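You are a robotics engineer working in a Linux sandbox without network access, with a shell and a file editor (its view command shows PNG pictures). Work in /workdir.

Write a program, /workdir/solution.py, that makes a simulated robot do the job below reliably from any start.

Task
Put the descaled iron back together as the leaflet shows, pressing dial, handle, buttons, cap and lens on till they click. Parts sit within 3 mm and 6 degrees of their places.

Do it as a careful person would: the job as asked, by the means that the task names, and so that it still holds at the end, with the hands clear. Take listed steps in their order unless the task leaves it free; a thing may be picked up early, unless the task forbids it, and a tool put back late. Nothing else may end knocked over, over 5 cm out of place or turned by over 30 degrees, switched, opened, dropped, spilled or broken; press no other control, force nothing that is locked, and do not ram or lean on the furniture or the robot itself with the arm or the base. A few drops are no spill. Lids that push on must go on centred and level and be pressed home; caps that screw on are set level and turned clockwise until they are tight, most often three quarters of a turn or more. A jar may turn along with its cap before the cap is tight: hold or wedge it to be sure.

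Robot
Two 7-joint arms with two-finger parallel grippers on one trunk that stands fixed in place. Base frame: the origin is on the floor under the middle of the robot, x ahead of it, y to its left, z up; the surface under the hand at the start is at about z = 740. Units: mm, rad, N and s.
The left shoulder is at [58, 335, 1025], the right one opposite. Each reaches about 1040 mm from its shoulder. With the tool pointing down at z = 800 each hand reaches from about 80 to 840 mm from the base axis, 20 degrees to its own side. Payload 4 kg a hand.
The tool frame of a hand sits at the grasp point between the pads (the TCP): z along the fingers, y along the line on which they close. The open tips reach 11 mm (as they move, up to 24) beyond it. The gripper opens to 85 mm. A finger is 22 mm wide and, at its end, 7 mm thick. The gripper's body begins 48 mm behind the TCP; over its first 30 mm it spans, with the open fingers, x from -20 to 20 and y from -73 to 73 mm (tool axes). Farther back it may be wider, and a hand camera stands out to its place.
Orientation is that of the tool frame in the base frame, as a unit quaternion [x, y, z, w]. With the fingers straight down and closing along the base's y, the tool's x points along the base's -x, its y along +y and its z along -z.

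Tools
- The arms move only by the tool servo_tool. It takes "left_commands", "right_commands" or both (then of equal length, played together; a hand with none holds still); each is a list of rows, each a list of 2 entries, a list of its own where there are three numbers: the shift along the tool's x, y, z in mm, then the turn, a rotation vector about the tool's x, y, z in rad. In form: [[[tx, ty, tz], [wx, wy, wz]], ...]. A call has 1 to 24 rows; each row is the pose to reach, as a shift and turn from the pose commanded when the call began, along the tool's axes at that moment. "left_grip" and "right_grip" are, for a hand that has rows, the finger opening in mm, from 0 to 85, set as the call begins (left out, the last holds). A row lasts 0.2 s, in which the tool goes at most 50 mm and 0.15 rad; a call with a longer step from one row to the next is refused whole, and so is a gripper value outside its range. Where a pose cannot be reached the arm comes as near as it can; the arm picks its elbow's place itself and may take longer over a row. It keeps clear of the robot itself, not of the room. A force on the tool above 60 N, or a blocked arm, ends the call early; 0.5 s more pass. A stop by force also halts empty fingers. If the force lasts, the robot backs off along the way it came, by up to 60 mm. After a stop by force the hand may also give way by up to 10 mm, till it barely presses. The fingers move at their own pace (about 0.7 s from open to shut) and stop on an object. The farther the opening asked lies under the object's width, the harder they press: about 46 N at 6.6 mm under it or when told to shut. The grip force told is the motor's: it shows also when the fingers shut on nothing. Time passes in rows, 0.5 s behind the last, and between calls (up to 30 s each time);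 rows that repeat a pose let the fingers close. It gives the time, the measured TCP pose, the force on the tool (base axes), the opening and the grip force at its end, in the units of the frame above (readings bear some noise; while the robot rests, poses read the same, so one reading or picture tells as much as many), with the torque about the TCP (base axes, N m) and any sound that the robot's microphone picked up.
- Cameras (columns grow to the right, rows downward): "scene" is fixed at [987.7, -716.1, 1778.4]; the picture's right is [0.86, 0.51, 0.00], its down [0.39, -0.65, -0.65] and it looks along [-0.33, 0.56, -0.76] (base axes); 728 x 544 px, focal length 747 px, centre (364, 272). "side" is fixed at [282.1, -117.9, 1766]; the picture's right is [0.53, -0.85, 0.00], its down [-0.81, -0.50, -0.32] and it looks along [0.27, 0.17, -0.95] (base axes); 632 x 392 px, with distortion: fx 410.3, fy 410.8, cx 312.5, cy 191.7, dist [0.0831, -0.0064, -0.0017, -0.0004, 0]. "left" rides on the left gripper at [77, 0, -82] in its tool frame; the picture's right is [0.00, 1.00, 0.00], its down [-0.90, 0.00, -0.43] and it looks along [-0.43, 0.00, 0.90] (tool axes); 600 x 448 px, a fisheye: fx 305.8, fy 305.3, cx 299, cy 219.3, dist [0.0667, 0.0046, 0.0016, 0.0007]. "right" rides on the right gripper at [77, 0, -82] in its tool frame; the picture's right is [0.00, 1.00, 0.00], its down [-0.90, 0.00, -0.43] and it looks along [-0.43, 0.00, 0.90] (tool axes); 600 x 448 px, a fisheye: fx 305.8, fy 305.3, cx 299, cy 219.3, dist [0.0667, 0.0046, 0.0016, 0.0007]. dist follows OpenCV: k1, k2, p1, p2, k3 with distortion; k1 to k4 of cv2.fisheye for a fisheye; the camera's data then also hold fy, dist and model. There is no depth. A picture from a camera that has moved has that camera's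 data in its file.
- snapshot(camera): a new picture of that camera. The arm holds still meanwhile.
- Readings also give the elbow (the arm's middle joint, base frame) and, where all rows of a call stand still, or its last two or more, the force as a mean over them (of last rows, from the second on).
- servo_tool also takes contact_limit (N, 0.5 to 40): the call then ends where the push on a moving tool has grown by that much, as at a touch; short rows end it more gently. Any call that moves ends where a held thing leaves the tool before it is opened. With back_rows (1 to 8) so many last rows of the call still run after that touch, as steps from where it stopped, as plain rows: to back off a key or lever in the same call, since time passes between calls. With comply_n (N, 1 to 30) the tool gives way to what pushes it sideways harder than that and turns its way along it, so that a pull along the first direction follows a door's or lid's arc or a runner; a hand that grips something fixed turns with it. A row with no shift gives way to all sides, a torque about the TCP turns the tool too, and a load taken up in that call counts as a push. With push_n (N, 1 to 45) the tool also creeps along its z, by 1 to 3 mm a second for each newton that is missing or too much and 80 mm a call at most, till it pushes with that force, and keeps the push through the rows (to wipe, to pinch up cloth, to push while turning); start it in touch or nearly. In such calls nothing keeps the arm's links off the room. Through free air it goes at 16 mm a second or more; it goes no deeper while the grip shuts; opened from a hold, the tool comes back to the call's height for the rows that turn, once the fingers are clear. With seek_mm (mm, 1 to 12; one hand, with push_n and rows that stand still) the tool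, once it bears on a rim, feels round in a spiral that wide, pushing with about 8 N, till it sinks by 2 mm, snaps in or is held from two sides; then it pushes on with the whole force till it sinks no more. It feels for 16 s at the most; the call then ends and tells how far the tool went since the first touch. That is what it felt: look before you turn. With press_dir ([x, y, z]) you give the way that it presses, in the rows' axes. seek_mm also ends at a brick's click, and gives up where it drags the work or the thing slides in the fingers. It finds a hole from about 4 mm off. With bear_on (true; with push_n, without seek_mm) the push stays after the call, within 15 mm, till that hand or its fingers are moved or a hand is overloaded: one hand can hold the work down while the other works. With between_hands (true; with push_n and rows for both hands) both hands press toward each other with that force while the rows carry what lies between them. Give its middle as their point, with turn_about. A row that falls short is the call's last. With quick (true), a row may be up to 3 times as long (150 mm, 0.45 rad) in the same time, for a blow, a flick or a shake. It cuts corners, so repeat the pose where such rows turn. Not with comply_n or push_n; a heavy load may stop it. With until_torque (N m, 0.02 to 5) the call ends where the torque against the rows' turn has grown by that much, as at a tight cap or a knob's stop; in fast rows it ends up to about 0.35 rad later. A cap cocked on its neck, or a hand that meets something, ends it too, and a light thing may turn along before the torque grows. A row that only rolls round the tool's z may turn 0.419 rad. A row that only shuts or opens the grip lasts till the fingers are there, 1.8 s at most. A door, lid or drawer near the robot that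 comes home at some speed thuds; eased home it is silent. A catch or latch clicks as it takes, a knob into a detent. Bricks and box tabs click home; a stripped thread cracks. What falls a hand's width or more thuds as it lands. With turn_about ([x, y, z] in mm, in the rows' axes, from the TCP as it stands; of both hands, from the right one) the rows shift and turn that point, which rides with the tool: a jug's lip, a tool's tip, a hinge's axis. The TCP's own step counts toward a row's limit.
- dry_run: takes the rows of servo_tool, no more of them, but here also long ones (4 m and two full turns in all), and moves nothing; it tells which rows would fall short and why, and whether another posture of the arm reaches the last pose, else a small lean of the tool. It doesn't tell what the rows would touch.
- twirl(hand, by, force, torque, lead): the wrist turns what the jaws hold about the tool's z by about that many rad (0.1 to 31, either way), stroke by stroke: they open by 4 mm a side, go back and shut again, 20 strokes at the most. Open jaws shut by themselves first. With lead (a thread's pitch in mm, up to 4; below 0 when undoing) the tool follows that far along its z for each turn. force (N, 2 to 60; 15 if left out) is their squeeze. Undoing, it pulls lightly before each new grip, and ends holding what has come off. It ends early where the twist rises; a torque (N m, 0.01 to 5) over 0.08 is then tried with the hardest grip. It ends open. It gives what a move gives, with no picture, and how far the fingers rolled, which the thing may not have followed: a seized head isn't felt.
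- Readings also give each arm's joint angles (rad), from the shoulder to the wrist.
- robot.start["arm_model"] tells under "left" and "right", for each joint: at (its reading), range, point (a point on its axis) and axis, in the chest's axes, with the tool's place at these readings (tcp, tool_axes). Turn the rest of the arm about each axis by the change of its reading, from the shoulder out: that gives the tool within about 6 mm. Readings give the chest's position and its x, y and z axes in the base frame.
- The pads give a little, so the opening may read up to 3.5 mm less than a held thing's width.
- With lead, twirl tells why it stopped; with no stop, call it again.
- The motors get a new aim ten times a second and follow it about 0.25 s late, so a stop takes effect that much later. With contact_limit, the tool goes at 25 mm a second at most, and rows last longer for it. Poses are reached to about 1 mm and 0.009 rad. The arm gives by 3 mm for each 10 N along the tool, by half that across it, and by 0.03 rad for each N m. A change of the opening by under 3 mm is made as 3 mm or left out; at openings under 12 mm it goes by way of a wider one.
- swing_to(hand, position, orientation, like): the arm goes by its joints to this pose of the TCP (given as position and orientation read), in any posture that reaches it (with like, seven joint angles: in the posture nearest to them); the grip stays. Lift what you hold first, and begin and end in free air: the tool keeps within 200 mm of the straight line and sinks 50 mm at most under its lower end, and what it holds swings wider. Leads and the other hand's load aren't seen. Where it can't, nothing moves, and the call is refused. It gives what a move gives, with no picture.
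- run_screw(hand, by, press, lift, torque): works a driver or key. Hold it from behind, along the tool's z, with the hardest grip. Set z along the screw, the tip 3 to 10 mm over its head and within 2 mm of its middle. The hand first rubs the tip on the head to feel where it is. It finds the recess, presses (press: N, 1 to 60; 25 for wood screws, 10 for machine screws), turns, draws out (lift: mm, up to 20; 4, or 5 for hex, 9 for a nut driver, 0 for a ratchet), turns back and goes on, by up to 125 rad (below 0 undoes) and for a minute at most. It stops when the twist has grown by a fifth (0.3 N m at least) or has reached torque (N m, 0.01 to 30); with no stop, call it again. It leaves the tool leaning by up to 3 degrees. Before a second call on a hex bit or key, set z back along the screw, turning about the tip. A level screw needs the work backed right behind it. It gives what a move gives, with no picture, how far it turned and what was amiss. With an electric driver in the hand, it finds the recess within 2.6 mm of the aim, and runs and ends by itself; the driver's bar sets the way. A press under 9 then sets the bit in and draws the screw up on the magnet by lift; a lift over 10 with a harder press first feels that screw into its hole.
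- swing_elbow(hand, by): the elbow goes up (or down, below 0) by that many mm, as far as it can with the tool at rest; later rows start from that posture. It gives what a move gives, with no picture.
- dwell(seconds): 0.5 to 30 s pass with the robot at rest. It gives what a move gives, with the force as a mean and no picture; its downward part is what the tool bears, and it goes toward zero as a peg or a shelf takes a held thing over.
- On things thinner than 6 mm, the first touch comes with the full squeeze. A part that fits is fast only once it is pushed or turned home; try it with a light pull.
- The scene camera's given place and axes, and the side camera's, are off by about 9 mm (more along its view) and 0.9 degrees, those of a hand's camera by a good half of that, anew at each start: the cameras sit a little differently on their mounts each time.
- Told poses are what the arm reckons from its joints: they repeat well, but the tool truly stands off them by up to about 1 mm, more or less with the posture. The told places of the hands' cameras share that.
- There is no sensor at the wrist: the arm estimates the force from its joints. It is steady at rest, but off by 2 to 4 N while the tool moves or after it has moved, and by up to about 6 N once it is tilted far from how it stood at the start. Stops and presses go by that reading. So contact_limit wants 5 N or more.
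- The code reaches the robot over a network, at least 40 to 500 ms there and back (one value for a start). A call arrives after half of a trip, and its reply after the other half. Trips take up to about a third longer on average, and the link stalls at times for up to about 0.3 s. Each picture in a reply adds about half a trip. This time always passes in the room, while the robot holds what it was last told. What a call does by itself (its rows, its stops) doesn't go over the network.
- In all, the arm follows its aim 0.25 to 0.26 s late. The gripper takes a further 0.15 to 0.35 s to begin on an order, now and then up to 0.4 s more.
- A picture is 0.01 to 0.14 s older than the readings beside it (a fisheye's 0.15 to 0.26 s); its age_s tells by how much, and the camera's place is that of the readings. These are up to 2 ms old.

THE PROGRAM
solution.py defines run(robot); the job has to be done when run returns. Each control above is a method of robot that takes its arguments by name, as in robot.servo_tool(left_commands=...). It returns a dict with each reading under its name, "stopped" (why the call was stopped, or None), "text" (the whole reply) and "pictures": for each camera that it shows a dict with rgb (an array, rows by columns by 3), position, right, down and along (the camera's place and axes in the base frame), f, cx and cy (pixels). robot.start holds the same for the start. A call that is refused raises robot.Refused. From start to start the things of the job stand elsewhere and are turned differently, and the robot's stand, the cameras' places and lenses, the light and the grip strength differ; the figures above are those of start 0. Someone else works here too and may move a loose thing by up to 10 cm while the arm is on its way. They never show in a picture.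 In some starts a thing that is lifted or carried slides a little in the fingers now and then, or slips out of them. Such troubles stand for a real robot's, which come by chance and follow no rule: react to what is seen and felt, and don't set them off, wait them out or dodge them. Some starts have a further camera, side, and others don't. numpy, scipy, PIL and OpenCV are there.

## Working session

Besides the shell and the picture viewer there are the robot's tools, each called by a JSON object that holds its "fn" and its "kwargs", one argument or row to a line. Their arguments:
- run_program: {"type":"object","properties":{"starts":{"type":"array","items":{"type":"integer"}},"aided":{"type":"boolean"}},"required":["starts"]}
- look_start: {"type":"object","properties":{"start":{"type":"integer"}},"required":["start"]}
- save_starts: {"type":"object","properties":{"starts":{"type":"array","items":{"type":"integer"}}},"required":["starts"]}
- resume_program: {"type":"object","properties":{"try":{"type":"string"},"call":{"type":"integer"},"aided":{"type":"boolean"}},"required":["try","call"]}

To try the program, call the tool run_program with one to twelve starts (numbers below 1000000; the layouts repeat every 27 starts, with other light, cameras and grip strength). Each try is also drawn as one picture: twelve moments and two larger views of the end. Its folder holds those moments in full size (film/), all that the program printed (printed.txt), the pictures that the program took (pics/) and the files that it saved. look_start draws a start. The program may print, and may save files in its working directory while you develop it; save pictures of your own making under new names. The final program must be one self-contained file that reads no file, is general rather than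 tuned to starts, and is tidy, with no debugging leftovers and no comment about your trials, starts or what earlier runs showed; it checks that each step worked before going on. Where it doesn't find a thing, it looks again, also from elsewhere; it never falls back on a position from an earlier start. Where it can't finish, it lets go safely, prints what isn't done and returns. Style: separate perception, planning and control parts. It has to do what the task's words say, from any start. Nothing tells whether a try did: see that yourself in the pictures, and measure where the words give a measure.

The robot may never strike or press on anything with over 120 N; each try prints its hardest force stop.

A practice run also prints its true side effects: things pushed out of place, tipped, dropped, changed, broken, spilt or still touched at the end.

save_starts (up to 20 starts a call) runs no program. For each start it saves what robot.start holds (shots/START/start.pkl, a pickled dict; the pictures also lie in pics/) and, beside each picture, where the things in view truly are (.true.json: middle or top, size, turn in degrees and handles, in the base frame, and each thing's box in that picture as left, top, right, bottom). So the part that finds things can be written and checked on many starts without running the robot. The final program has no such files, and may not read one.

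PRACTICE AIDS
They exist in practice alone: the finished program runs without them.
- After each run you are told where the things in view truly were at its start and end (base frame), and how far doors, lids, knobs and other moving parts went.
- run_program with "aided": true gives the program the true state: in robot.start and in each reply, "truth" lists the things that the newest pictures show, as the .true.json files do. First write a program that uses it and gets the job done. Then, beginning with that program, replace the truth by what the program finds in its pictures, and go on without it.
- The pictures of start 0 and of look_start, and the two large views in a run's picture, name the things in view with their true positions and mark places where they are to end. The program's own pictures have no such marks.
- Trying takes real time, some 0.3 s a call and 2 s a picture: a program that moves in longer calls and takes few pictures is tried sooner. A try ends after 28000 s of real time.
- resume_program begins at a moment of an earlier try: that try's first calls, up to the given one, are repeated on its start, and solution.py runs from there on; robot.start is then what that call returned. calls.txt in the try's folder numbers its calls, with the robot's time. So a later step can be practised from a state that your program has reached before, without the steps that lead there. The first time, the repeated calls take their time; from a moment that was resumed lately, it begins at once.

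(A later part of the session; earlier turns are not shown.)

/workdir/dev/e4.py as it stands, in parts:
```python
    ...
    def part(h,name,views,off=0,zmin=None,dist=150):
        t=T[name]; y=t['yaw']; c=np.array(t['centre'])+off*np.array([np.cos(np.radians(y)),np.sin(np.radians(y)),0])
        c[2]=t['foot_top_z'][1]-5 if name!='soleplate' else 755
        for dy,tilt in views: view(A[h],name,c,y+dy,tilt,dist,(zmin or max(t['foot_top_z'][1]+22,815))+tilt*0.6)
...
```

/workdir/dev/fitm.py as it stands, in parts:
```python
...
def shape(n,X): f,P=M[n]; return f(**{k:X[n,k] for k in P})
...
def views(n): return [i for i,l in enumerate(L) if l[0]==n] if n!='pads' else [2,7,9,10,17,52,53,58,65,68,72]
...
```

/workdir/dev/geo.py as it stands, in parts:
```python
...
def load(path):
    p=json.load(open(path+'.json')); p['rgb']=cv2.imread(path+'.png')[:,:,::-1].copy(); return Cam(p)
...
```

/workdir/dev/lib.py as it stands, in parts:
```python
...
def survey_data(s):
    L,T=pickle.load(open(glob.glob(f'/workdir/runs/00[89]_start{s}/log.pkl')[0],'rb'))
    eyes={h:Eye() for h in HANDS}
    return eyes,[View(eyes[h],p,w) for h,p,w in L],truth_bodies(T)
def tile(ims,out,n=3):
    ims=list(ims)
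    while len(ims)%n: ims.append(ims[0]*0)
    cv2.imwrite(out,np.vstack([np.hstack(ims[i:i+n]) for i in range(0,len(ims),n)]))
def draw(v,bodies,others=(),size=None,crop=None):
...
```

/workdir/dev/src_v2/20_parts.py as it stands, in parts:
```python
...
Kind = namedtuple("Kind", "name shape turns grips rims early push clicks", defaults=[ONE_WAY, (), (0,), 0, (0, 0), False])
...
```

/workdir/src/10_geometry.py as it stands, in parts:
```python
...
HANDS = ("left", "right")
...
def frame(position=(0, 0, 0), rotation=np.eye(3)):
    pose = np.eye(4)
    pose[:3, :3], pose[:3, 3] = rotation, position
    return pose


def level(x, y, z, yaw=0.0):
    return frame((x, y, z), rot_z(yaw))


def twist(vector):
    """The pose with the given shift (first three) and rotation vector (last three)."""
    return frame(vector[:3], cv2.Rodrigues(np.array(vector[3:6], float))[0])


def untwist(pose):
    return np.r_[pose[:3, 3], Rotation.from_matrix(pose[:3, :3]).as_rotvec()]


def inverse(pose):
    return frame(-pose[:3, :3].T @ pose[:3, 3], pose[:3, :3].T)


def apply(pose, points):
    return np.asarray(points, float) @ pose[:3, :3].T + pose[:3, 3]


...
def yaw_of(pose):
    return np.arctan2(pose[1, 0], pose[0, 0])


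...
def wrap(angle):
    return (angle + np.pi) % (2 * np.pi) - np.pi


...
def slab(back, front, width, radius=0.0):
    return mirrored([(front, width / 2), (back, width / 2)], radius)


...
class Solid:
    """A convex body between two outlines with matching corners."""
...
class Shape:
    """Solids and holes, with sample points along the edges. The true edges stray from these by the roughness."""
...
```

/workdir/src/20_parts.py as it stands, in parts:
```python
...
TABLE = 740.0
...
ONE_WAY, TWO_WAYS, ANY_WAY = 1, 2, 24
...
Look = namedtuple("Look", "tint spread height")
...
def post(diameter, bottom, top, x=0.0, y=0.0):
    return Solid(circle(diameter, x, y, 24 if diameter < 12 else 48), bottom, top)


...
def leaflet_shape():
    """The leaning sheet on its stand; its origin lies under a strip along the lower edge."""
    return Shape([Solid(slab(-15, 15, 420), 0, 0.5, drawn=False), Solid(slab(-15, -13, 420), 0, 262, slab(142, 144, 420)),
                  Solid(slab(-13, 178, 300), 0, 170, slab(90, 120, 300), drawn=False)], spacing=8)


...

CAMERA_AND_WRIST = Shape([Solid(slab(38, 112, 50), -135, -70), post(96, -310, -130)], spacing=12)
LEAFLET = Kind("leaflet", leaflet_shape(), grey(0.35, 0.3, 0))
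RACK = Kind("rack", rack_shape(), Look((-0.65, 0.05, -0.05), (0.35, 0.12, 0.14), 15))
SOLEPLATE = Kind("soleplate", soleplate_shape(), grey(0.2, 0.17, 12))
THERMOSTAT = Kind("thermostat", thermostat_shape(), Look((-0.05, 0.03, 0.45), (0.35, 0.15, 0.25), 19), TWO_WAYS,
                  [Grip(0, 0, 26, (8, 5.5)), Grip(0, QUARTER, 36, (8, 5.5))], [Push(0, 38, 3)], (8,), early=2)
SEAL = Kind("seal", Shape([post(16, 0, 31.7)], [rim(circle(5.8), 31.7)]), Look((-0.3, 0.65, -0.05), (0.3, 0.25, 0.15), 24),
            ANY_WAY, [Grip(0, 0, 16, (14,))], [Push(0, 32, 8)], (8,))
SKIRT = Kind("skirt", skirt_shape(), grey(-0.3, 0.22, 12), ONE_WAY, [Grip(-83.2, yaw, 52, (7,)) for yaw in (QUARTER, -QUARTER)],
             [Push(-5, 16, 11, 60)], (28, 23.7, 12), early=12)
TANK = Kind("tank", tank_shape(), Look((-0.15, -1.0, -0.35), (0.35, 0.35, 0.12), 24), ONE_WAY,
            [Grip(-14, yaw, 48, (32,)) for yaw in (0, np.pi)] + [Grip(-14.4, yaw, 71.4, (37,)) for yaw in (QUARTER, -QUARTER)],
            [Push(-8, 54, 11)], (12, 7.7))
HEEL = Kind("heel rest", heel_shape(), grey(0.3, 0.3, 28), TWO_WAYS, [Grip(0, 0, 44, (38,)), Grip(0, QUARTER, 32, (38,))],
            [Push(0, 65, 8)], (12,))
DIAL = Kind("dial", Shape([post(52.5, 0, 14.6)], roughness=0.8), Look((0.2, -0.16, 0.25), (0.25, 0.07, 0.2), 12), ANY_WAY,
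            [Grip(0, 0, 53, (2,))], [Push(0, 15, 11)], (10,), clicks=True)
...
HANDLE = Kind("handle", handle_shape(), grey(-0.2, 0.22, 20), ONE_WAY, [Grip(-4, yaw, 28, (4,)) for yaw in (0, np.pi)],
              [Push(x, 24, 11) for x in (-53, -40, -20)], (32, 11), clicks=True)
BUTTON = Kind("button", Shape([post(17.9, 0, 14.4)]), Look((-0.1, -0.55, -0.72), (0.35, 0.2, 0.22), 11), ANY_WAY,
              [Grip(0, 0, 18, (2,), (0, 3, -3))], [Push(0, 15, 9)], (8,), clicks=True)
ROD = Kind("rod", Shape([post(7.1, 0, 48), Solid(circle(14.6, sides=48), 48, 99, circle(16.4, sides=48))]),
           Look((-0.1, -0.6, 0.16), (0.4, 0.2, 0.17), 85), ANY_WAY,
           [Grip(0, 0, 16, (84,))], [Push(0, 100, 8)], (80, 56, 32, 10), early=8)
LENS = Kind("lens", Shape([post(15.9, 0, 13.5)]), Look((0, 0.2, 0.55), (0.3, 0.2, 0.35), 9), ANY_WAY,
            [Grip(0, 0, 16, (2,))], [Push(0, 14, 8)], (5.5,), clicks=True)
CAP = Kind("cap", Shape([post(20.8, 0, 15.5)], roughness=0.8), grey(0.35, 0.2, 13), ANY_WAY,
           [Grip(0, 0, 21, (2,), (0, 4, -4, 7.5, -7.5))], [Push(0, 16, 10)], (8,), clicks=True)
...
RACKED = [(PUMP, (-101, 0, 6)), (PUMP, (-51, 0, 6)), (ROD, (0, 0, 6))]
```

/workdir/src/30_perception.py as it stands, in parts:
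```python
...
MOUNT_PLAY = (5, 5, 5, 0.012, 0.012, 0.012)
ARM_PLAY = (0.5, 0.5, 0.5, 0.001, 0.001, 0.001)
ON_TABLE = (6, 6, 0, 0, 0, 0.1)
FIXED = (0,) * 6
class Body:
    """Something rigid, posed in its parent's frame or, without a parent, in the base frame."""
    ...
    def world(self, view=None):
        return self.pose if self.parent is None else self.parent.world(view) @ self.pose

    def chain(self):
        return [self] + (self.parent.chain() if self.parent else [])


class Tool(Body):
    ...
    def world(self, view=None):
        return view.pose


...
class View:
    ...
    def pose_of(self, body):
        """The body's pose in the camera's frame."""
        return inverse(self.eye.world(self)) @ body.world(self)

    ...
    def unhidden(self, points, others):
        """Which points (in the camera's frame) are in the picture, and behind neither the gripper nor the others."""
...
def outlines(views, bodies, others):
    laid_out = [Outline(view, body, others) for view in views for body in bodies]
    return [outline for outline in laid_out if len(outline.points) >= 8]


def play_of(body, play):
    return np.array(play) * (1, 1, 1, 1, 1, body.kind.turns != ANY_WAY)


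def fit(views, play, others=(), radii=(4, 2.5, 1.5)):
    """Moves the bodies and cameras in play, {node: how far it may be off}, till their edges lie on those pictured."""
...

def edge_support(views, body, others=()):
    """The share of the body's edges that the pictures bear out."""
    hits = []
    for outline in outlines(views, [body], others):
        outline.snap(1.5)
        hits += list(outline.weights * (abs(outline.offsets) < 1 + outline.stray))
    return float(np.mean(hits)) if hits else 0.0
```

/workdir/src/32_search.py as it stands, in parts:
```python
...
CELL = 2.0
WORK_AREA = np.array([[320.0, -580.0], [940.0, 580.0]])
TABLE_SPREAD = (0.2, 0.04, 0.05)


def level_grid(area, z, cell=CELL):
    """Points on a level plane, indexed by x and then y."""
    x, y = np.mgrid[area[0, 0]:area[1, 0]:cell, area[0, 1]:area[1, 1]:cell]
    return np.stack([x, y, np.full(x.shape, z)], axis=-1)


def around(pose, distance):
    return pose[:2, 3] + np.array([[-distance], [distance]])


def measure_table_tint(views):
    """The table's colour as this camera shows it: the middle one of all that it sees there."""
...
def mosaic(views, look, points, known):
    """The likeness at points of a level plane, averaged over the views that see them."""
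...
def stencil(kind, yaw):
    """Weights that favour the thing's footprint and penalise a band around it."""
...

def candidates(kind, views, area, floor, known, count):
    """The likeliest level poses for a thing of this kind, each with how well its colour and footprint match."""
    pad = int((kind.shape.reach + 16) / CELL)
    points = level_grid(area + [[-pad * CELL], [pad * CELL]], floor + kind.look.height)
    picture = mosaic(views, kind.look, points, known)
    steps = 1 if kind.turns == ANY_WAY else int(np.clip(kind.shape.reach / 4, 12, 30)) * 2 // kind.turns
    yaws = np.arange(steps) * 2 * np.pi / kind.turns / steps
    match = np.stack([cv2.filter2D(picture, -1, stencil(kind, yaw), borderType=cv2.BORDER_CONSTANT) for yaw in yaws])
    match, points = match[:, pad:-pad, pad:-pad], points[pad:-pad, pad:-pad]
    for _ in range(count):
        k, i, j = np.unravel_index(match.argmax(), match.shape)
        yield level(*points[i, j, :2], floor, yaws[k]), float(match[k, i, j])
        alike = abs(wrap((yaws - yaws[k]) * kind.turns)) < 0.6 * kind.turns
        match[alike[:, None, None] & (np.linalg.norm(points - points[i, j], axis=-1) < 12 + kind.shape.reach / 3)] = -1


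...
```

```bash
cd /workdir && cut -c1-150 runs/012_start0/log.txt | sed -n '150,300p' | grep -v "^  loc\|^  held\|^  iron" ; grep -rh -o "[^|]*commanded pose[^|]*" runs/*/log.txt runs/*/printed.txt runs/*/calls.txt 2>/dev/null | cut -c1-300 | sort | uniq -c | sort -rn | head -5; tail -3 runs/012_start0/calls.txt | cut -c1-300
```

```text
    c282 l 7.0 w42.0 miss [ 0.3 -0.1 -0. ] z768.1 F [ 0. -1.  0.] 
    c283 l w28.7 miss [ 0.3 -0.1  0.3] z768.4 F [ 1. -0.  0.] 
    c294 l 7.0 w28.7 miss [ 0.1 -0.4  8.9] z1.9 F [ 1. -1.  0.] TOUCH
    c295 l 15 w28.7 miss [ 0.5 -0.3 11.5] z1.8 F [ 2. -2.  1.] TOUCH
    c296 l 25 w28.7 miss [ 1.1 -0.1 17.5] z1.3 F [-3.  2. 24.] 
  FEEL handle calls 3 gap1.3 click False
    c297 l w32.8 miss [ 1.3  0.1 17.9] z854.6 F [ 0. -1. -1.] 
    c298 l w32.8 miss [ -1.    0.2 -18.9] z870.7 F [ 0. -1. -1.] 
    c300 l w0.0 miss [ 0.3 -0.5  0.4] z894.7 F [ 2. -0.  1.] 
    c303 l 7.0 w0.0 miss [ 0.2 -0.5 10.1] z874.1 F [0. 0. 1.] TOUCH
    c304 l 15 w0.0 miss [ 0.2 -0.6 14.7] z874.0 F [-1. -0. -0.] TOUCH
    c305 l 28 w0.0 miss [ 0.3 -0.5 23.2] z874.0 F [ 0. -1.  2.] TOUCH
    c306 l 40 w0.0 miss [ 0.9 -0.4 30.8] z873.8 F [1. 0. 3.] TOUCH
  PRESS handle gap0.8 click False
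## button right cost7 tilt-14 early0 slide-3 c307 t291
    c315 r 7.0 w32.0 miss [0.1 0.1 0.4] z768.4 F [-1. -0.  1.] 
    c316 r w17.7 miss [0.1 0.2 0.3] z768.3 F [-1. -0.  1.] 
    c326 r 7.0 w17.7 miss [0.2 0.5 7.2] z0.2 F [-2.  0.  2.] TOUCH
  FEEL button calls 1 gap0.2 click False
    c330 r w0.0 miss [ 0.5  0.7 -0.6] z910.3 F [-1. -1.  1.] 
    c333 r 7.0 w0.0 miss [-0.   0.3 11.9] z892.0 F [-0.  0.  2.] TOUCH
    c334 r 15 w0.0 miss [-0.4  0.1 15.3] z890.7 F [-1. -1.  2.] heard: snap | TOUCH
    c335 r 28 w0.0 miss [-0.4 -0.  23.7] z890.6 F [-1. -0.  2.] TOUCH
    c336 r 40 w0.0 miss [ 0.5  0.4 30.8] z889.9 F [-11.  -8.  36.] 
  PRESS button gap0.8 click True
## button right cost8 tilt-14 early0 slide0 c337 t580
    c344 r 7.0 w32.0 miss [-0.3 -0.1 -0.4] z766.2 F [-0.  0.  0.] 
    c345 r w17.7 miss [0.1 0.1 0.3] z766.9 F [0. 1. 0.] 
    c355 r 7.0 w17.7 miss [-0.1 -0.2  7.5] z0.5 F [-1.  0.  2.] TOUCH
  FEEL button calls 1 gap0.5 click False
    c359 r w0.0 miss [ 0.  -0.  -0.4] z910.2 F [-0. -1.  0.] 
    c362 r 7.0 w0.0 miss [ 0.7  0.5 11.8] z891.3 F [-1. -0.  1.] TOUCH
    c363 r 15 w0.0 miss [ 0.3  0.2 16.3] z891.1 F [-1. -1.  2.] TOUCH
    c364 r 28 w0.0 miss [ 0.7  0.2 24.8] z891.1 F [-1. -1.  5.] TOUCH
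    c365 r 40 w0.0 miss [ 0.6  0.1 31.5] z890.0 F [-2. -2.  4.] heard: snap | TOUCH
  PRESS button gap1.5 click True
## rod right cost9 tilt-14 early2 slide0 c366 t629
    c373 r 7.0 w29.9 miss [ 0.4 -0.1 -0.6] z853.9 F [0. 0. 1.] 
    c374 r w15.6 miss [ 0.7 -0.   0.5] z855.0 F [ 0. -0.  1.] 
    c384 r 7.0 w15.6 miss [-0.1 -0.2 41.5] z43.5 F [-1.  0.  1.] TOUCH
    c385 r 15 w15.6 miss [-0.3  0.1  7.8] z0.0 F [-6. -3. 10.] 
  FEEL rod calls 2 gap0.0 click False
    c386 r w21.6 miss [-0.5 -0.   7.9] z879.2 F [-0. -0.  0.] 
    c387 r w21.6 miss [ 1.1  0.5 -7.8] z906.4 F [-1. -0. -0.] 
    c389 r w0.0 miss [-0.2  0.2 -0.1] z922.6 F [-0. -1.  0.] 
    c392 r 7.0 w0.0 miss [ 0.3 -0.1 10.4] z894.2 F [-2. -1.  1.] TOUCH
    c393 r 15 w0.0 miss [ 0.6  0.2 15.4] z894.4 F [-2. -1.  1.] TOUCH
    c394 r 28 w0.0 miss [ 0.9  0.2 23.8] z894.4 F [-2. -1.  2.] TOUCH
    c395 r 40 w0.0 miss [ 2.2  0.8 31.5] z894.3 F [-10.  -6.  37.] 
  PRESS rod gap1.5 click False
## lens left cost6 tilt-0 early0 slide0 c396 t536
    c405 l 7.0 w29.9 miss [ 0.  -0.2 -0.6] z765.1 F [1. 1. 0.] 
    c406 l w15.6 miss [ 0.  -0.2 -0.1] z765.6 F [1. 1. 0.] 
    c417 l 7.0 w15.6 miss [ 0.1 -0.1 11.6] z4.6 F [ 1. -0. -1.] TOUCH
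    c418 l 7.0 w15.6 miss [-0.2 -0.1  8.2] z1.2 F [-0.  0.  1.] TOUCH
  FEEL lens calls 2 gap1.2 click False
    c422 l w0.0 miss [ 0.6 -0.8 -1.3] z907.9 F [2. 2. 0.] 
    c425 l 7.0 w0.0 miss [-0.3  0.2 11.5] z890.2 F [ 0. -1.  2.] TOUCH
    c426 l 15 w0.0 miss [-0.1  0.7 14.9] z888.9 F [-0. -1.  1.] heard: snap | TOUCH
    c427 l 28 w0.0 miss [-0.   0.9 23.3] z888.8 F [-0.  2.  4.] TOUCH
    c428 l 40 w0.0 miss [ 0.3  0.9 31. ] z888.7 F [-2.  0.  5.] TOUCH
  PRESS lens gap1.0 click True
## cap right cost10 tilt-21 early0 slide4 c429 t690
    c437 r 7.0 w34.9 miss [0.5 0.2 1.1] z765.5 F [-1. -1.  3.] 
    c438 r w21.6 miss [ 1.1 -0.2  1.9] z766.3 F [ 0. -1.  3.] 
    c449 r 7.0 w21.6 miss [ 1.1  0.1 15.3] z8.3 F [-1.  0.  1.] TOUCH
    c450 r 7.0 w21.6 miss [ 1.1  0.  15.2] z8.2 F [-1.  1.  0.] TOUCH
    c451 r 7.0 w21.6 miss [ 1.3  0.3 15.2] z8.2 F [-0.  0.  1.] TOUCH
    c452 r 7.0 w21.6 miss [ 1.2  0.  15.3] z8.3 F [ 0. -0.  1.] TOUCH
    c453 r 7.0 w21.6 miss [ 0.9  0.6 15.1] z8.1 F [-0.  0.  1.] TOUCH
    c454 r 7.0 w21.6 miss [ 0.9  0.7 15.1] z8.1 F [-0.  0.  1.] TOUCH
    c455 r 7.0 w21.6 miss [ 0.8  0.7 15.1] z8.1 F [0. 0. 2.] TOUCH
    c456 r 7.0 w21.6 miss [ 0.5  0.7 15. ] z8.0 F [ 0. -1.  1.] TOUCH
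    c457 r 7.0 w21.6 miss [ 1.   1.  15.3] z8.3 F [0. 0. 1.] TOUCH
    c458 r 7.0 w21.6 miss [ 1.2  1.4 15.1] z8.1 F [-1. -0.  1.] TOUCH
    c459 r 7.0 w21.6 miss [ 0.7  1.  14.9] z7.9 F [-1. -1. -0.] TOUCH
    c460 r 7.0 w21.6 miss [ 1.1  1.1 15.1] z8.1 F [-2. -0.  1.] TOUCH
    c461 r 7.0 w21.6 miss [ 0.4  0.9 14.9] z7.9 F [-0. -1.  1.] TOUCH
    c462 r 7.0 w21.6 miss [ 1.1  0.8 15. ] z8.0 F [-1. -0.  1.] TOUCH
    c463 r 7.0 w21.6 miss [ 1.4  0.7 15.1] z8.1 F [-1. -0.  1.] TOUCH
    c464 r 7.0 w21.6 miss [ 1.   1.1 14.8] z7.8 F [-1.  0.  0.] TOUCH
    c465 r 7.0 w21.6 miss [ 1.6  1.  15.3] z8.3 F [-1. -0.  0.] TOUCH
    c466 r 7.0 w21.6 miss [ 1.   1.1 14.8] z7.8 F [-2.  0.  2.] TOUCH
    c467 r 7.0 w21.6 miss [1.3 0.9 8.5] z1.5 F [-1. -1.  2.] TOUCH
  FEEL cap calls 19 gap1.5 click False
    c471 r w0.0 miss [ 0.7  1.4 -0.6] z854.7 F [-2.  0.  0.] 
    c474 r 7.0 w0.0 miss [ 1.1 -0.9 13.9] z838.1 F [-1. -0.  2.] TOUCH
    c475 r 15 w0.0 miss [ 0.9 -1.3 17.3] z836.7 F [-2. -1.  3.] heard: snap | TOUCH
    c476 r 28 w0.0 miss [ 0.9 -1.4 25.6] z836.6 F [-1. -1.  4.] TOUCH
    c477 r 40 w0.0 miss [ 1.9 -1.  33.2] z836.4 F [-3. -2.  5.] TOUCH
  PRESS cap gap3.2 click True
    c479 r w0.0 miss [-3.8 -0.6 -6.1] z983.9 F [-1.  0. -0.] 
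      1 start [565.2, 101.7, 882.4] [-0.4, -1.3, -2.5] 8.0 328.8 ["stopped in row 5 (left hand): the force on the tool changed by as much as was asked; the commanded pose now lies on the row's line, as far along as the tool got"]
      1  stopped in row 5 (left hand): it sank and bears again, or is held from two sides; the commanded pose is now the measured one
      1    servo r {'contact_limit': 7.0} grip None w70.8 f41 miss [-0.26  0.1   4.22] z823.1 F [ 0.2 -1.4  0.3] t214 stopped in row 5 (right hand): the force on the tool changed by as much as was asked; the commanded pose now lies on the row's line, as far along as the tool got stopped in row 5 (right hand
      1    servo r {'contact_limit': 7.0} grip None w12.4 f42 miss [-0.25 -0.1   9.69] z793.6 F [0.  0.3 0.8] t130 stopped in row 4 (right hand): the force on the tool changed by as much as was asked; the commanded pose now lies on the row's line, as far along as the tool got stopped in row 4 (right hand): 
      1    servo r {'contact_limit': 7.0} grip None w0.0 f32 miss [0.14 0.62 5.33] z815.1 F [ 0.3 -1.1  1.5] t295 stopped in row 8 (right hand): the force on the tool changed by as much as was asked; the commanded pose now lies on the row's line, as far along as the tool got stopped in row 8 (right hand): t
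478 835.8 s servo_tool
479 840.3 s servo_tool
480 841.2 s servo_tool
```

```bash
cd /workdir && rm -rf dev/src_v3 && cp -r src dev/src_v3 && python3 - <<'EOF'
p='src/20_parts.py'; s=open(p).read()
s=s.replace('''    return Shape([Solid(slab(-15, 15, 420), 0, 0.5, drawn=False), Solid(slab(-15, -13, 420), 0, 262, slab(142, 144, 420)),
                  Solid(slab(-13, 178, 300), 0, 170, slab(90, 120, 300), drawn=False)], spacing=8)''',
'''    return Shape([Solid(slab(-15, 15, 420), 0, 0.5, drawn=False), Solid(slab(-15, -13, 420), 0, 262, slab(142, 144, 420)),
                  Solid(slab(-12, 190, 418), 0, 240, slab(132, 190, 418), drawn=False)], spacing=8)''')
s=s.replace('''CAMERA_AND_WRIST = Shape''','''BUILT_UP = Look((0, -0.3, -0.31), (0.5, 0.45, 0.1), 26)
CAMERA_AND_WRIST = Shape''')
open(p,'w').write(s)

p='src/30_perception.py'; s=open(p).read()
s=s.replace('''def edge_support(views, body, others=()):
    """The share of the body's edges that the pictures bear out."""
    hits = []
    for outline in outlines(views, [body], others):''','''def edge_support(views, bodies, others=()):
    """The share of the bodies' edges that the pictures bear out."""
    hits = []
    for outline in outlines(views, bodies, {*others, *bodies}):''')
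open(p,'w').write(s)

p='src/32_search.py'; s=open(p).read()
i=s.index('def candidates(')
s=s[:i]+'''def candidates(kind, look, views, area, floor, known):
    """Level poses at which colour and footprint match, from the three likeliest places, each with its match."""
    pad = int((kind.shape.reach + 16) / CELL)
    points = level_grid(area + [[-pad * CELL], [pad * CELL]], floor + look.height)
    picture = mosaic(views, look, points, known)
    steps = 1 if kind.turns == ANY_WAY else int(np.clip(kind.shape.reach / 4, 12, 30)) * 2 // kind.turns
    yaws = np.arange(steps) * 2 * np.pi / kind.turns / steps
    match = np.stack([cv2.filter2D(picture, -1, stencil(kind, yaw))[pad:-pad, pad:-pad].ravel() for yaw in yaws])
    places = points[pad:-pad, pad:-pad, :2].reshape(-1, 2)
    for _ in range(3):
        near = np.linalg.norm(places - places[match.max(0).argmax()], axis=1) < 12 + kind.shape.reach / 3
        peaks = match[:, near].max(1)
        enough = np.maximum(max(0.7 * peaks.max(), LEAST_MATCH), 0.92 * np.maximum(np.roll(peaks, 1), np.roll(peaks, -1)))
        for k in np.argsort(-peaks):
            if peaks[k] > enough[k]:
                yield level(*places[near][match[k, near].argmax()], floor, yaws[k]), peaks[k]
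        match[:, near] = -1


def best_views(body, views, known, count=3):
    """The nearest views that show most of the body."""
    corners = body.kind.shape.corners[::3]
    shares = [view.unhidden(apply(view.pose_of(body), corners), known).mean() for view in views]
    shown = [view for view, share in zip(views, shares) if share > 0.75 * max(shares)]
    return sorted(shown, key=lambda view: np.linalg.norm(view.pose_of(body)[:3, 3]))[:count]


def find(group, views, known, area=WORK_AREA, floor=TABLE):
    """Looks for the group's first body, which carries the others, and puts it there. Tells whether it was found."""
    body, best_pose, best_score = group[0], group[0].pose, 0.0
    look = BUILT_UP if any(part.kind is SKIRT for part in group[1:]) else body.kind.look
    play = {part: FIXED for part in group} | {body: play_of(body, ON_TABLE)}
    for pose, match in candidates(body.kind, look, views, area, floor, known):
        if match + 0.85 < best_score:
            continue
        body.pose, supports, changes = pose, [], []
        for view in best_views(body, views, known):
            body.pose = pose
            fit([view], play, known, (14, 7, 3, 2))
            supports.append(edge_support([view], group, known))
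            changes.append(untwist(inverse(pose) @ body.pose))
        if supports and np.mean(supports) > LEAST_SUPPORT and match + np.mean(supports) > best_score:
            best_pose, best_score = pose @ twist(np.median(changes, axis=0)), match + np.mean(supports)
    body.pose = best_pose
    return best_score > LEAST_SCORE
'''
s=s.replace("TABLE_SPREAD = (0.2, 0.04, 0.05)","TABLE_SPREAD = (0.2, 0.04, 0.05)\nLEAST_MATCH, LEAST_SUPPORT, LEAST_SCORE = 0.12, 0.28, 0.65")
open(p,'w').write(s)
EOF
cat > src/34_bench.py <<'EOF'


# ======================================================================================
# Perception: what stands where
# ======================================================================================

LANDMARKS = (DIAL, SKIRT, SOLEPLATE, HANDLE)
THE_REST = (LEAFLET, TANK, HEEL, RACK, SEAL, BUTTON, BUTTON, THERMOSTAT, LENS, CAP)

UNDER_THE_HAND = (3, 3, 0.8, 0.002, 0.002, 0.04)
IN_SEAT = (0.4, 0.4, 0.3, 0.002, 0.002, 0.008)
BETWEEN_PADS = (0.6, 0.6, 0.6, 0.003, 0.01, 0.01)
SLID = (3, 0.6, 3, 0.003, 0.06, 0.01)
BEYOND_DOUBT = 0.6
MOVED = 8.0


class Bench:
    """The things on the table, kept up to date from the pictures."""

    def __init__(self, eyes):
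        self.eyes = eyes
        self.things = [Body(kind, None) for kind in LANDMARKS + THE_REST]
        self.things += [Body(kind, frame(place), self.first(RACK)) for kind, place in RACKED]

    def first(self, kind):
        return next(thing for thing in self.things if thing.kind is kind)

    def group(self, body):
        """The body and all that it carries."""
        return [body] + [thing for thing in self.things if body in thing.chain()[1:]]

    def placed(self, but=()):
        """The things whose place on the table is known."""
        return [thing for thing in self.things if thing not in but and thing.chain()[-1].pose is not None]

    def shown(self, view, but=()):
        """The things that the view may show: those on the table and that in its own hand."""
        return self.placed(but) + [thing for thing in self.things if thing.chain()[-1] is view.eye.parent and thing not in but]

    def seek(self, body, views, known, area=WORK_AREA):
        """Finds a loose thing anew. The rack is told by the rod that stands in it."""
        group = self.group(body)
        if body.kind is RACK and self.first(ROD) in group:
            rod = Body(ROD, None)
            return find([rod], views, known, area, TABLE + 6) and find(group, views, known, around(rod.pose, 6))
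        return find(group, views, known, area + [[0, 0], [100 * (body.kind is LEAFLET), 0]])

    def take_stock(self, views):
        """Calibrates the cameras and finds every loose thing. Those that it doesn't find are left without a pose."""
        for eye in self.eyes:
            eye.table_tint = measure_table_tint([view for view in views if view.eye is eye])
        loose = [thing for thing in self.things if thing.parent is None]
        for thing in loose:
            thing.pose = None
        for batch, radii in (([thing for thing in loose if thing.kind in LANDMARKS], (14, 14, 8, 4, 2.5)),
                             ([thing for thing in loose if thing.kind not in LANDMARKS], (4, 2.5))):
            for thing in batch:
                if not self.seek(thing, views, self.placed()):
                    thing.pose = None
            self.adjust(views, {}, radii)
        self.adjust(views, {view: ARM_PLAY for view in views}, (2.5, 1.5, 1.5))

    def adjust(self, views, more_play, radii):
        """Fits the things on the table and the cameras' mounts together."""
        things = [thing for thing in self.placed() if thing.kind is not LEAFLET]
        play = {thing: FIXED if thing.parent else play_of(thing, ON_TABLE) for thing in things}
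        fit(views, play | {eye: MOUNT_PLAY for eye in self.eyes} | more_play, self.placed(), radii)

    def refit(self, body, views):
        """Fits a thing, and what stands with it, to close views; tells how well the last one bears it out."""
        root = body.chain()[-1]
        group = self.group(root)
        root.pose = level(*root.pose[:2, 3], TABLE, yaw_of(root.pose))
        play = {part: play_of(part, IN_SEAT) for part in group} | {root: play_of(root, UNDER_THE_HAND)}
        fit(views, play, self.shown(views[-1]), (7, 3, 2, 1.5))
        return edge_support(views[-1:], group, self.shown(views[-1]))

    def track(self, body, views):
        """Follows a thing in close views. Tells whether it still stands where it was thought to be."""
        root, before = body.chain()[-1], body.world()
        support, pose = self.refit(body, views), root.pose
        if support < BEYOND_DOUBT:
            found = self.seek(root, views[-1:], self.shown(views[-1], self.group(root)), around(pose, 130))
            if found and self.refit(body, views[-1:]) > support + 0.12:
                return False
            root.pose = pose
        return support > LEAST_SUPPORT and np.linalg.norm(untwist(inverse(before) @ body.world())[:2]) < MOVED

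    def track_held(self, part, view):
        """Follows the part between the pads. Tells whether it has slid."""
        pads, before, fits = part.parent, part.parent.pose, []
        starts = [(before @ twist((x, 0, z, 0, pitch, 0)), SLID, (14, 4, 2.5, 1.5, 1.5))
                  for x, z in ((0, 0), (5, 4), (-5, -4), (3, -4), (-3, 4)) for pitch in (0, 0.07, -0.07)]
        for pads.pose, play, radii in [(before, BETWEEN_PADS, (2.5, 1.5, 1.5))] + starts:
            fit([view], {pads: play, part: FIXED}, radii=radii)
            fits.append((edge_support([view], [part]) + 0.1 * (play is BETWEEN_PADS), pads.pose))
        pads.pose = max(fits, key=lambda result: result[0])[1]
        return pads.pose is not fits[0][1]
EOF
cat > dev/d4.py <<'EOF'
exec(open('/workdir/dev/lib.py').read())
cal=pickle.load(open('/workdir/dev/cal.pkl','rb'))
for s in map(int,sys.argv[1:]):
    t0=time.time(); eyes,V,B=survey_data(s); b=Bench(list(eyes.values())); b.take_stock(V); out=[]
    for t in b.things:
        if t.kind is LEAFLET: out.append('leaf %s'%(None if t.pose is None else (t.pose[:2,3].round().tolist(),round(np.degrees(yaw_of(t.pose)))),)); continue
        if t.chain()[-1].pose is None: out.append(t.kind.name+' MISSING'); continue
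        T=min([x for x in B if x.kind is t.kind],key=lambda x:np.linalg.norm((x.pose-t.world())[:2,3])); d=np.linalg.norm((T.pose-t.world())[:2,3])
        a=0 if t.kind.turns==ANY_WAY else abs(np.degrees(wrap((yaw_of(T.pose)-yaw_of(t.world()))*t.kind.turns)/t.kind.turns))
        if d>2.2 or a>2: out.append('%s %.1f mm %.0f deg'%(t.kind.name,d,a))
    print(s,'%ds'%(time.time()-t0),'dM %.1f'%max(np.linalg.norm((eyes[h].pose-cal[s][0][h])[:3,3]) for h in HANDS),out,flush=True)
EOF
mv src/60_job.py dev/60_job_v2.py
(python3 dev/d4.py 0 1 2 3 4 5 6 > /tmp/a.txt 2>&1 &  python3 dev/d4.py 7 8 9 10 11 12 13 > /tmp/b.txt 2>&1; wait); cat /tmp/a.txt /tmp/b.txt
```

```text
0 51s dM 0.2 ['leaf ([842.0, 115.0], 1)']
1 51s dM 1.0 ['leaf ([856.0, 179.0], -2)']
2 38s dM 1.2 ['leaf ([851.0, 239.0], 13)']
3 32s dM 0.6 ['leaf ([874.0, 114.0], -9)', 'heel rest MISSING']
4 36s dM 1.0 ['soleplate 2.5 mm 0 deg', 'leaf ([776.0, 26.0], 6)', 'cap 2.8 mm 0 deg']
5 41s dM 2.0 ['skirt 3.5 mm 0 deg', 'soleplate 2.6 mm 0 deg', 'handle 2.7 mm 0 deg', 'leaf ([821.0, -104.0], 11)', 'heel rest 3.4 mm 1 deg', 'button 2.2 mm 0 deg']
6 41s dM 1.1 ['leaf ([927.0, -48.0], 13)']
7 46s dM 1.2 ['leaf ([765.0, 242.0], -11)', 'tank 2.6 mm 0 deg']
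8 52s dM 2.8 ['leaf ([814.0, 19.0], -1)']
9 42s dM 2.5 ['leaf ([781.0, -27.0], 1)']
10 46s dM 1.4 ['leaf ([851.0, 168.0], 0)']
11 41s dM 1.0 ['leaf ([844.0, 64.0], -6)', 'tank 3.3 mm 0 deg', 'button 2.4 mm 0 deg', 'thermostat 3.6 mm 1 deg', 'lens 3.1 mm 0 deg']
12 40s dM 0.6 ['leaf ([813.0, 59.0], 6)', 'button 2.3 mm 0 deg']
13 33s dM 1.1 ['leaf ([745.0, 154.0], -4)']
```

```bash
cd /workdir && cat > dev/d5.py <<'EOF'
exec(open('/workdir/dev/lib.py').read())
cal=pickle.load(open('/workdir/dev/cal.pkl','rb'))
def rep(tag,b,V,B,eyes,s):
    E=[]
    for t in b.placed():
        if t.kind is LEAFLET: continue
        T=min([x for x in B if x.kind is t.kind],key=lambda x:np.linalg.norm((x.pose-t.world())[:2,3])); E.append((t.world()-T.pose)[:2,3])
    E=np.array(E); th=[t for t in b.placed() if t.kind is not LEAFLET]
    print(s,tag,'err mean',E.mean(0).round(1),'sd',E.std(0).round(1),'sup %.3f'%edge_support(V,th),*[(untwist(inverse(cal[s][0][h])@eyes[h].pose)*[1,1,1,1e3,1e3,1e3]).round(1) for h in HANDS],flush=True)
for s in map(int,sys.argv[1:]):
    eyes,V,B=survey_data(s); b=Bench(list(eyes.values())); P0=[v.pose for v in V]
    adj=b.adjust
    def adjust(v,m,r): adj(v,m,r); rep(str(r),b,V,B,eyes,s)
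    b.adjust=adjust; b.take_stock(V)
    for v,p in zip(V,P0): v.pose=p
    b.adjust(V,{view: ARM_PLAY for view in V},(2.5,1.5,1.5))
    for v,p in zip(V,P0): v.pose=p
    b.adjust(V,{view: ARM_PLAY for view in V},(2.5,1.5,1.5))
EOF
(python3 dev/d5.py 5 8 > /tmp/a.txt 2>&1 &  python3 dev/d5.py 9 11 > /tmp/b.txt 2>&1; wait); cat /tmp/a.txt /tmp/b.txt
```

```text
5 (14, 14, 8, 4, 2.5) err mean [2.3 0.2] sd [1.2 0.4] sup 0.773 [-0.2 -0.3  0.1 -0.7  0.5  0.7] [ 0.  -0.2  0.  -0.3  0.  -0. ]
5 (4, 2.5) err mean [1.5 0.8] sd [1.  0.5] sup 0.691 [ 0.   0.4 -0.   1.  -0.1  2.1] [-0.3  0.2  0.1  0.4  0.8 -1.2]
5 (2.5, 1.5, 1.5) err mean [1.3 0.8] sd [1.1 0.5] sup 0.753 [ 1.8 -0.7  0.3 -1.9 -4.9  0.5] [-0.1  0.8 -1.4  2.  -0.  -0.6]
5 (2.5, 1.5, 1.5) err mean [1.3 0.8] sd [1.1 0.5] sup 0.752 [ 1.8 -0.7  0.3 -1.9 -5.   0.5] [-0.1  0.8 -1.4  2.  -0.  -0.6]
5 (2.5, 1.5, 1.5) err mean [1.3 0.8] sd [1.1 0.5] sup 0.752 [ 1.8 -0.7  0.3 -1.9 -5.   0.5] [-0.1  0.8 -1.4  2.  -0.  -0.6]
8 (14, 14, 8, 4, 2.5) err mean [0.8 0.3] sd [0.8 0.9] sup 0.790 [-0.  -0.1  0.1 -0.3 -0.   0.5] [-0.1 -0.7 -0.  -1.3  0.1 -0.2]
8 (4, 2.5) err mean [0.3 1.2] sd [0.8 0.8] sup 0.689 [ 0.1 -0.   0.6 -0.3 -0.2  1.2] [-0.8  0.8 -1.2  2.   1.1 -1.9]
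8 (2.5, 1.5, 1.5) err mean [0.2 0.8] sd [0.7 0.4] sup 0.756 [ 1.6  0.   0.1 -0.3 -4.4 -0.7] [-0.8  1.  -2.5  2.4  1.2 -1.1]
8 (2.5, 1.5, 1.5) err mean [0.2 0.8] sd [0.7 0.4] sup 0.757 [ 1.6  0.   0.1 -0.3 -4.5 -0.7] [-0.8  1.  -2.5  2.4  1.2 -1.1]
8 (2.5, 1.5, 1.5) err mean [0.2 0.8] sd [0.7 0.4] sup 0.756 [ 1.6  0.   0.1 -0.3 -4.5 -0.7] [-0.8  1.  -2.5  2.4  1.2 -1.1]
9 (14, 14, 8, 4, 2.5) err mean [-0.1 -0.3] sd [0.7 0.5] sup 0.799 [ 0.  -0.4  0.2 -1.2 -0.1 -0.7] [-0.1 -0.2 -0.1 -0.4  0.3 -0.8]
9 (4, 2.5) err mean [0.7 0.2] sd [0.8 1.2] sup 0.691 [ 0.2 -0.7  1.  -1.7 -0.8 -1.1] [-0.1  0.8 -1.3  2.3 -0.2  1.4]
9 (2.5, 1.5, 1.5) err mean [0.4 0. ] sd [0.7 0.5] sup 0.757 [ 0.1  0.1 -0.4  0.4 -0.6 -0.9] [-0.7  0.9 -2.2  2.1  1.4  2.1]
9 (2.5, 1.5, 1.5) err mean [0.4 0. ] sd [0.7 0.5] sup 0.756 [ 0.2  0.1 -0.4  0.4 -0.6 -0.9] [-0.7  0.9 -2.2  2.1  1.4  2.1]
9 (2.5, 1.5, 1.5) err mean [0.4 0. ] sd [0.7 0.5] sup 0.756 [ 0.2  0.1 -0.4  0.4 -0.6 -0.9] [-0.7  0.9 -2.2  2.1  1.4  2.1]
11 (14, 14, 8, 4, 2.5) err mean [-0.7 -1.2] sd [0.7 0.9] sup 0.767 [ 0.1  0.2 -0.   0.5 -0.1 -1.2] [ 0.5  0.4 -0.1  1.  -0.8  0.3]
11 (4, 2.5) err mean [-0.2 -1.4] sd [1.3 1. ] sup 0.671 [ 0.1  0.  -0.   0.2 -0.1 -1.8] [ 0.5 -0.   0.3  0.1 -1.1  1.1]
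11 (2.5, 1.5, 1.5) err mean [-0.1 -1.5] sd [1.2 0.9] sup 0.712 [-0.4 -0.  -0.1  0.1  1.2 -0.3] [ 0.1 -0.6  0.7 -1.4 -0.5  1.6]
11 (2.5, 1.5, 1.5) err mean [-0.1 -1.5] sd [1.2 0.9] sup 0.713 [-0.4 -0.  -0.1  0.1  1.2 -0.3] [ 0.1 -0.6  0.7 -1.4 -0.5  1.6]
11 (2.5, 1.5, 1.5) err mean [-0.1 -1.5] sd [1.2 0.9] sup 0.713 [-0.4 -0.  -0.1  0.1  1.2 -0.3] [ 0.1 -0.6  0.7 -1.4 -0.5  1.7]
```

```bash
cd /workdir && cat > dev/d6.py <<'EOF'
exec(open('/workdir/dev/lib.py').read())
R={}
for s in map(int,sys.argv[2:]):
    eyes,V,B=survey_data(s); b=Bench(list(eyes.values())); adj=b.adjust; M=[]
    def adjust(v,m,r): adj(v,m,r); M.append({h:eyes[h].pose for h in HANDS})
    b.adjust=adjust; b.take_stock(V); R[s]=(M,[(t.kind.name,t.world() if t.chain()[-1].pose is not None else None) for t in b.things])
pickle.dump(R,open(sys.argv[1],'wb'))
EOF
(python3 dev/d6.py /tmp/a.pkl 0 1 2 3 4 5 6 &  python3 dev/d6.py /tmp/b.pkl 7 8 9 10 11 12 13; wait)
cat > dev/d7.py <<'EOF'
exec(open('/workdir/dev/lib.py').read())
R={**pickle.load(open('/tmp/a.pkl','rb')),**pickle.load(open('/tmp/b.pkl','rb'))}; pickle.dump(R,open('/workdir/dev/cal3.pkl','wb'))
ims=[]
for s in (0,8,5):
    eyes,V,B=survey_data(s)
    for h in HANDS: eyes[h].pose=R[s][0][0][h]
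    v=V[3]; g=v.gripper; v.gripper=Shape([post(1,-500,-499)])
    b=Body(Kind('g',g,None),np.eye(4),v.eye.parent)
    im=draw(v,[b]); raw=(v.rgb[:,:,::-1]*255).astype('u1')
    ims+= [cv2.resize(x[250:448,100:500],None,fx=1.5,fy=1.5,interpolation=cv2.INTER_CUBIC) for x in (raw,im)]
tile(ims,'/workdir/v/a.png',2)
EOF
python3 dev/d7.py
```

```text
(no output)
```

View /workdir/v/a.png

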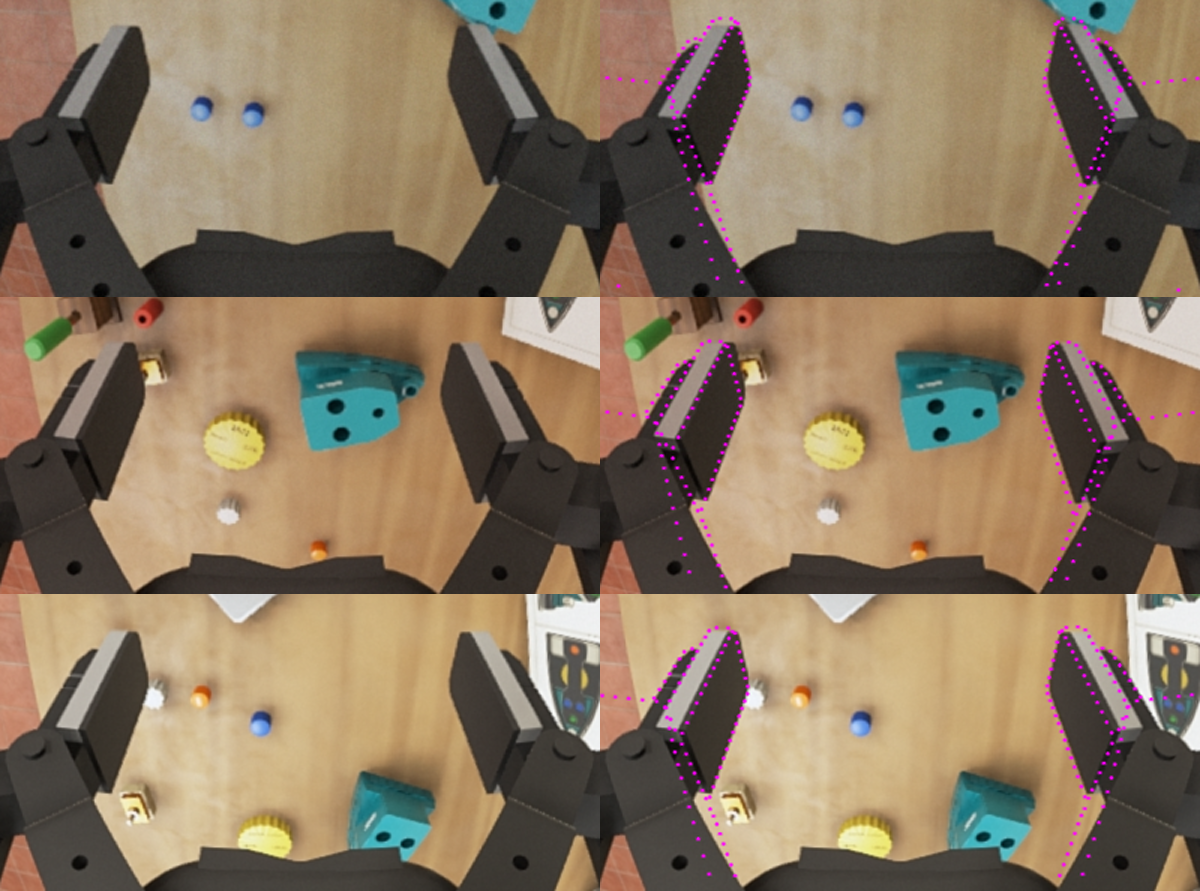

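```bash
cd /workdir && cat > dev/d8.py <<'EOF'
exec(open('/workdir/dev/lib.py').read())
R=pickle.load(open('/workdir/dev/cal3.pkl','rb'))
NOG=Shape([post(1,-500,-499)])
def pads(xh,yi,yo,zb,zt):
    return Shape([Solid(slab(-xh,xh,yo-yi)+(0,s*(yi+yo)/2),zb,zt) for s in (1,-1)],spacing=1.0)
D={s:survey_data(s) for s in range(14)}
def run(dim,stage,show=False):
    sh=pads(*dim); out=[]; sup=[]
    for s in range(14):
        eyes,V,B=D[s]
        for h in HANDS:
            eyes[h].pose=R[s][0][stage][h]; vs=[v for v in V if v.eye is eyes[h]][:3]
            for v in vs: v.gripper=NOG
            b=Body(Kind('g',sh,None),np.eye(4),eyes[h].parent)
            fit(vs,{b:(3,3,3,0,0,0)},(),(7,3,2,1.5)); out.append(b.pose[:3,3]); sup.append(edge_support(vs,[b]))
    out=np.array(out)
    if show: print(out.T.round(1))
    return out.mean(0),out.std(0),np.mean(sup)
for dim in [(11,42.6,49.1,-28,10),(11,42.6,50.1,-28,10),(11,42.6,50.1,-27.5,10),(11,42.6,51,-27.5,10),(11,42.6,50.1,-27,10),(10.5,42.6,50.1,-27.5,10),(11,43,50.1,-27.5,10),(11,42.2,50.1,-27.5,10)]: print(dim,run(dim,2))
for st in range(3): print(st,run((11,42.6,50.1,-27.5,10),st,True))
EOF
python3 dev/d8.py
```

```text
(11, 42.6, 49.1, -28, 10) (array([0.23, 0.41, 0.57]), array([0.51, 0.15, 0.59]), np.float64(0.58809730304139))
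(11, 42.6, 50.1, -28, 10) (array([-0.17,  0.37, -0.09]), array([1.  , 0.16, 0.74]), np.float64(0.3631187134555408))
(11, 42.6, 50.1, -27.5, 10) (array([-0.28,  0.38, -0.23]), array([0.88, 0.18, 0.6 ]), np.float64(0.3804769388266972))
(11, 42.6, 51, -27.5, 10) (array([1.48, 0.42, 0.12]), array([1.15, 0.18, 0.44]), np.float64(0.4295922964811325))
(11, 42.6, 50.1, -27, 10) (array([-0.16,  0.37, -0.16]), array([0.55, 0.16, 0.47]), np.float64(0.4180399307182857))
(10.5, 42.6, 50.1, -27.5, 10) (array([-0.47,  0.4 , -0.14]), array([0.36, 0.15, 0.54]), np.float64(0.5279592307550567))
(11, 43, 50.1, -27.5, 10) (array([-0.87,  0.37, -0.18]), array([0.47, 0.16, 0.7 ]), np.float64(0.5119365081191063))
(11, 42.2, 50.1, -27.5, 10) (array([ 0.68,  0.29, -0.32]), array([1.08, 0.32, 0.52]), np.float64(0.3851203460778509))
[[-0.6  0.1 -0.7 -0.3  0.9 -0.5  0.3 -1.1 -1.2 -0.2 -1.5 -1.  -1.6 -0.8  0.  -0.1 -0.6  2.3  0.7  1.7 -1.  -2.3  0.   0.6  2.2 -1.   2.2  1.9]
 [ 0.7  0.6  0.2  1.   0.7  0.5  0.2  0.7  0.3  0.5 -0.8  0.5  0.2  0.7  0.4  0.2 -0.6  1.1  0.2  0.9 -0.   0.8  0.6  0.6  0.6  0.5  0.3  0.7]
 [ 0.4  0.3 -1.1 -0.3 -0.  -0.2  0.1  0.4 -1.   0.7 -1.  -0.5 -1.7 -0.1  0.4  0.7  0.3  1.4  0.4  1.4 -0.7 -1.1 -0.3 -1.1  0.7 -1.3  1.2  1.4]]
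0 (array([-0.07,  0.43, -0.01]), array([1.21, 0.42, 0.86]), np.float64(0.3564359556351389))
[[-0.6  0.2  1.2 -0.9  0.7  1.6  0.4 -1.  -1.5 -0.6  1.5 -1.3 -1.9  2.  -0.1 -0.2  2.1  0.8  0.6  1.5  2.  -2.5  0.2  0.8  1.8  0.3  1.8  1.9]
 [ 0.7  0.5 -0.1  0.   0.3 -0.3  0.3  0.5  0.2  0.7 -0.6  0.3  0.3  0.4  0.4  0.2 -0.5  0.1  0.4  0.8  0.1  0.6  0.6  0.5  0.7  0.3  0.1  0.5]
 [ 0.4  0.5  0.4 -0.3  0.3  1.   0.   0.4 -0.5  0.4 -0.1 -0.5 -1.3  1.3  0.4  0.5  0.7  0.7  1.1  1.4  1.  -1.2 -0.2 -0.6  0.8  0.3  1.5  1.2]]
1 (array([0.37, 0.29, 0.34]), array([1.28, 0.34, 0.72]), np.float64(0.37197739098753246))
[[-0.5  0.3 -1.3  0.3 -1.3 -0.9  0.5 -1.   0.3 -0.6  0.3  0.3 -1.5  0.7  0.3 -0.   1.5 -1.4  0.6 -1.5 -0.1 -2.   0.2  1.1  0.2 -0.2 -1.1 -0.9]
 [ 0.8  0.3  0.3  0.5  0.6  0.6  0.5  0.6  0.2  0.4  0.6  0.4  0.6  0.4  0.3 -0.   0.3  0.4  0.3  0.4  0.3  0.4  0.2  0.1  0.4  0.2  0.1  0.4]
 [ 0.3  0.5  0.1  0.1 -1.1 -0.7 -0.3  0.2  0.5  0.   0.3 -0.1 -1.7  0.1 -0.7  0.2 -0.5 -1.2 -0.3 -1.1 -0.2 -1.  -0.3 -0.1  0.3  0.6  0.5 -1. ]]
2 (array([-0.28,  0.38, -0.23]), array([0.88, 0.18, 0.6 ]), np.float64(0.3804769388266972))
```

```bash
cd /workdir && python3 - <<'EOF'
src=open('dev/d8.py').read().split('for dim in')[0]
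exec(src)
dim=np.array([11,42.6,49.1,-28,10.]); best=run(dim,2)[2]
for step in (0.4,0.2):
    for i in (0,1,2,3,1,2):
        for sg in (1,-1):
            while True:
                d=dim.copy(); d[i]+=sg*step; r=run(d,2)
                if r[2]>best+0.002: best,dim=r[2],d
                else: break
print(dim,best)
for st in range(3): print(st,run(dim,st,st==2))
print([D[0][1][3].gripper is not None], [p[2] for p in pickle.load(open(glob.glob('/workdir/runs/00[89]_start0/log.pkl')[0],'rb'))[0]])
EOF
```

```text
[ 10.8  42.6  49.1 -26.8  10. ] 0.628723684166159
0 (array([ 0.26,  0.45, -0.05]), array([0.55, 0.43, 0.62]), np.float64(0.6133088182125773))
1 (array([0.11, 0.32, 0.05]), array([0.48, 0.36, 0.67]), np.float64(0.620760400380407))
[[ 0.4  0.4  0.   0.7  0.   0.5  0.5  0.4  0.3  0.7  0.3  0.4 -0.1  0.7  0.3  0.8  0.6  0.1  0.6 -0.1  0.  -1.8  0.2  1.   0.3  0.6  0.4  0.4]
 [ 0.4  0.3  0.3  0.4  0.5  0.5  0.5  0.6  0.2  0.5  0.7  0.4  0.6  0.4  0.4  0.3  0.7  0.5  0.3  0.4  0.3  0.4  0.2  0.1  0.4  0.6  0.1  0.3]
 [-0.9 -0.  -0.4 -0.5  0.   0.4 -0.9 -0.4 -0.1 -0.7 -0.1 -0.6 -0.5 -0.5 -1.3 -0.8 -0.4 -0.  -0.9 -0.1 -0.9 -1.5 -0.9 -0.7 -0.3 -0.6 -0.   0.1]]
2 (array([ 0.31,  0.4 , -0.49]), array([0.49, 0.15, 0.43]), np.float64(0.628723684166159))
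[True] [85, 85, 85, 85, 85, 85, 85, 85, 85, 85, 85, 85]
```

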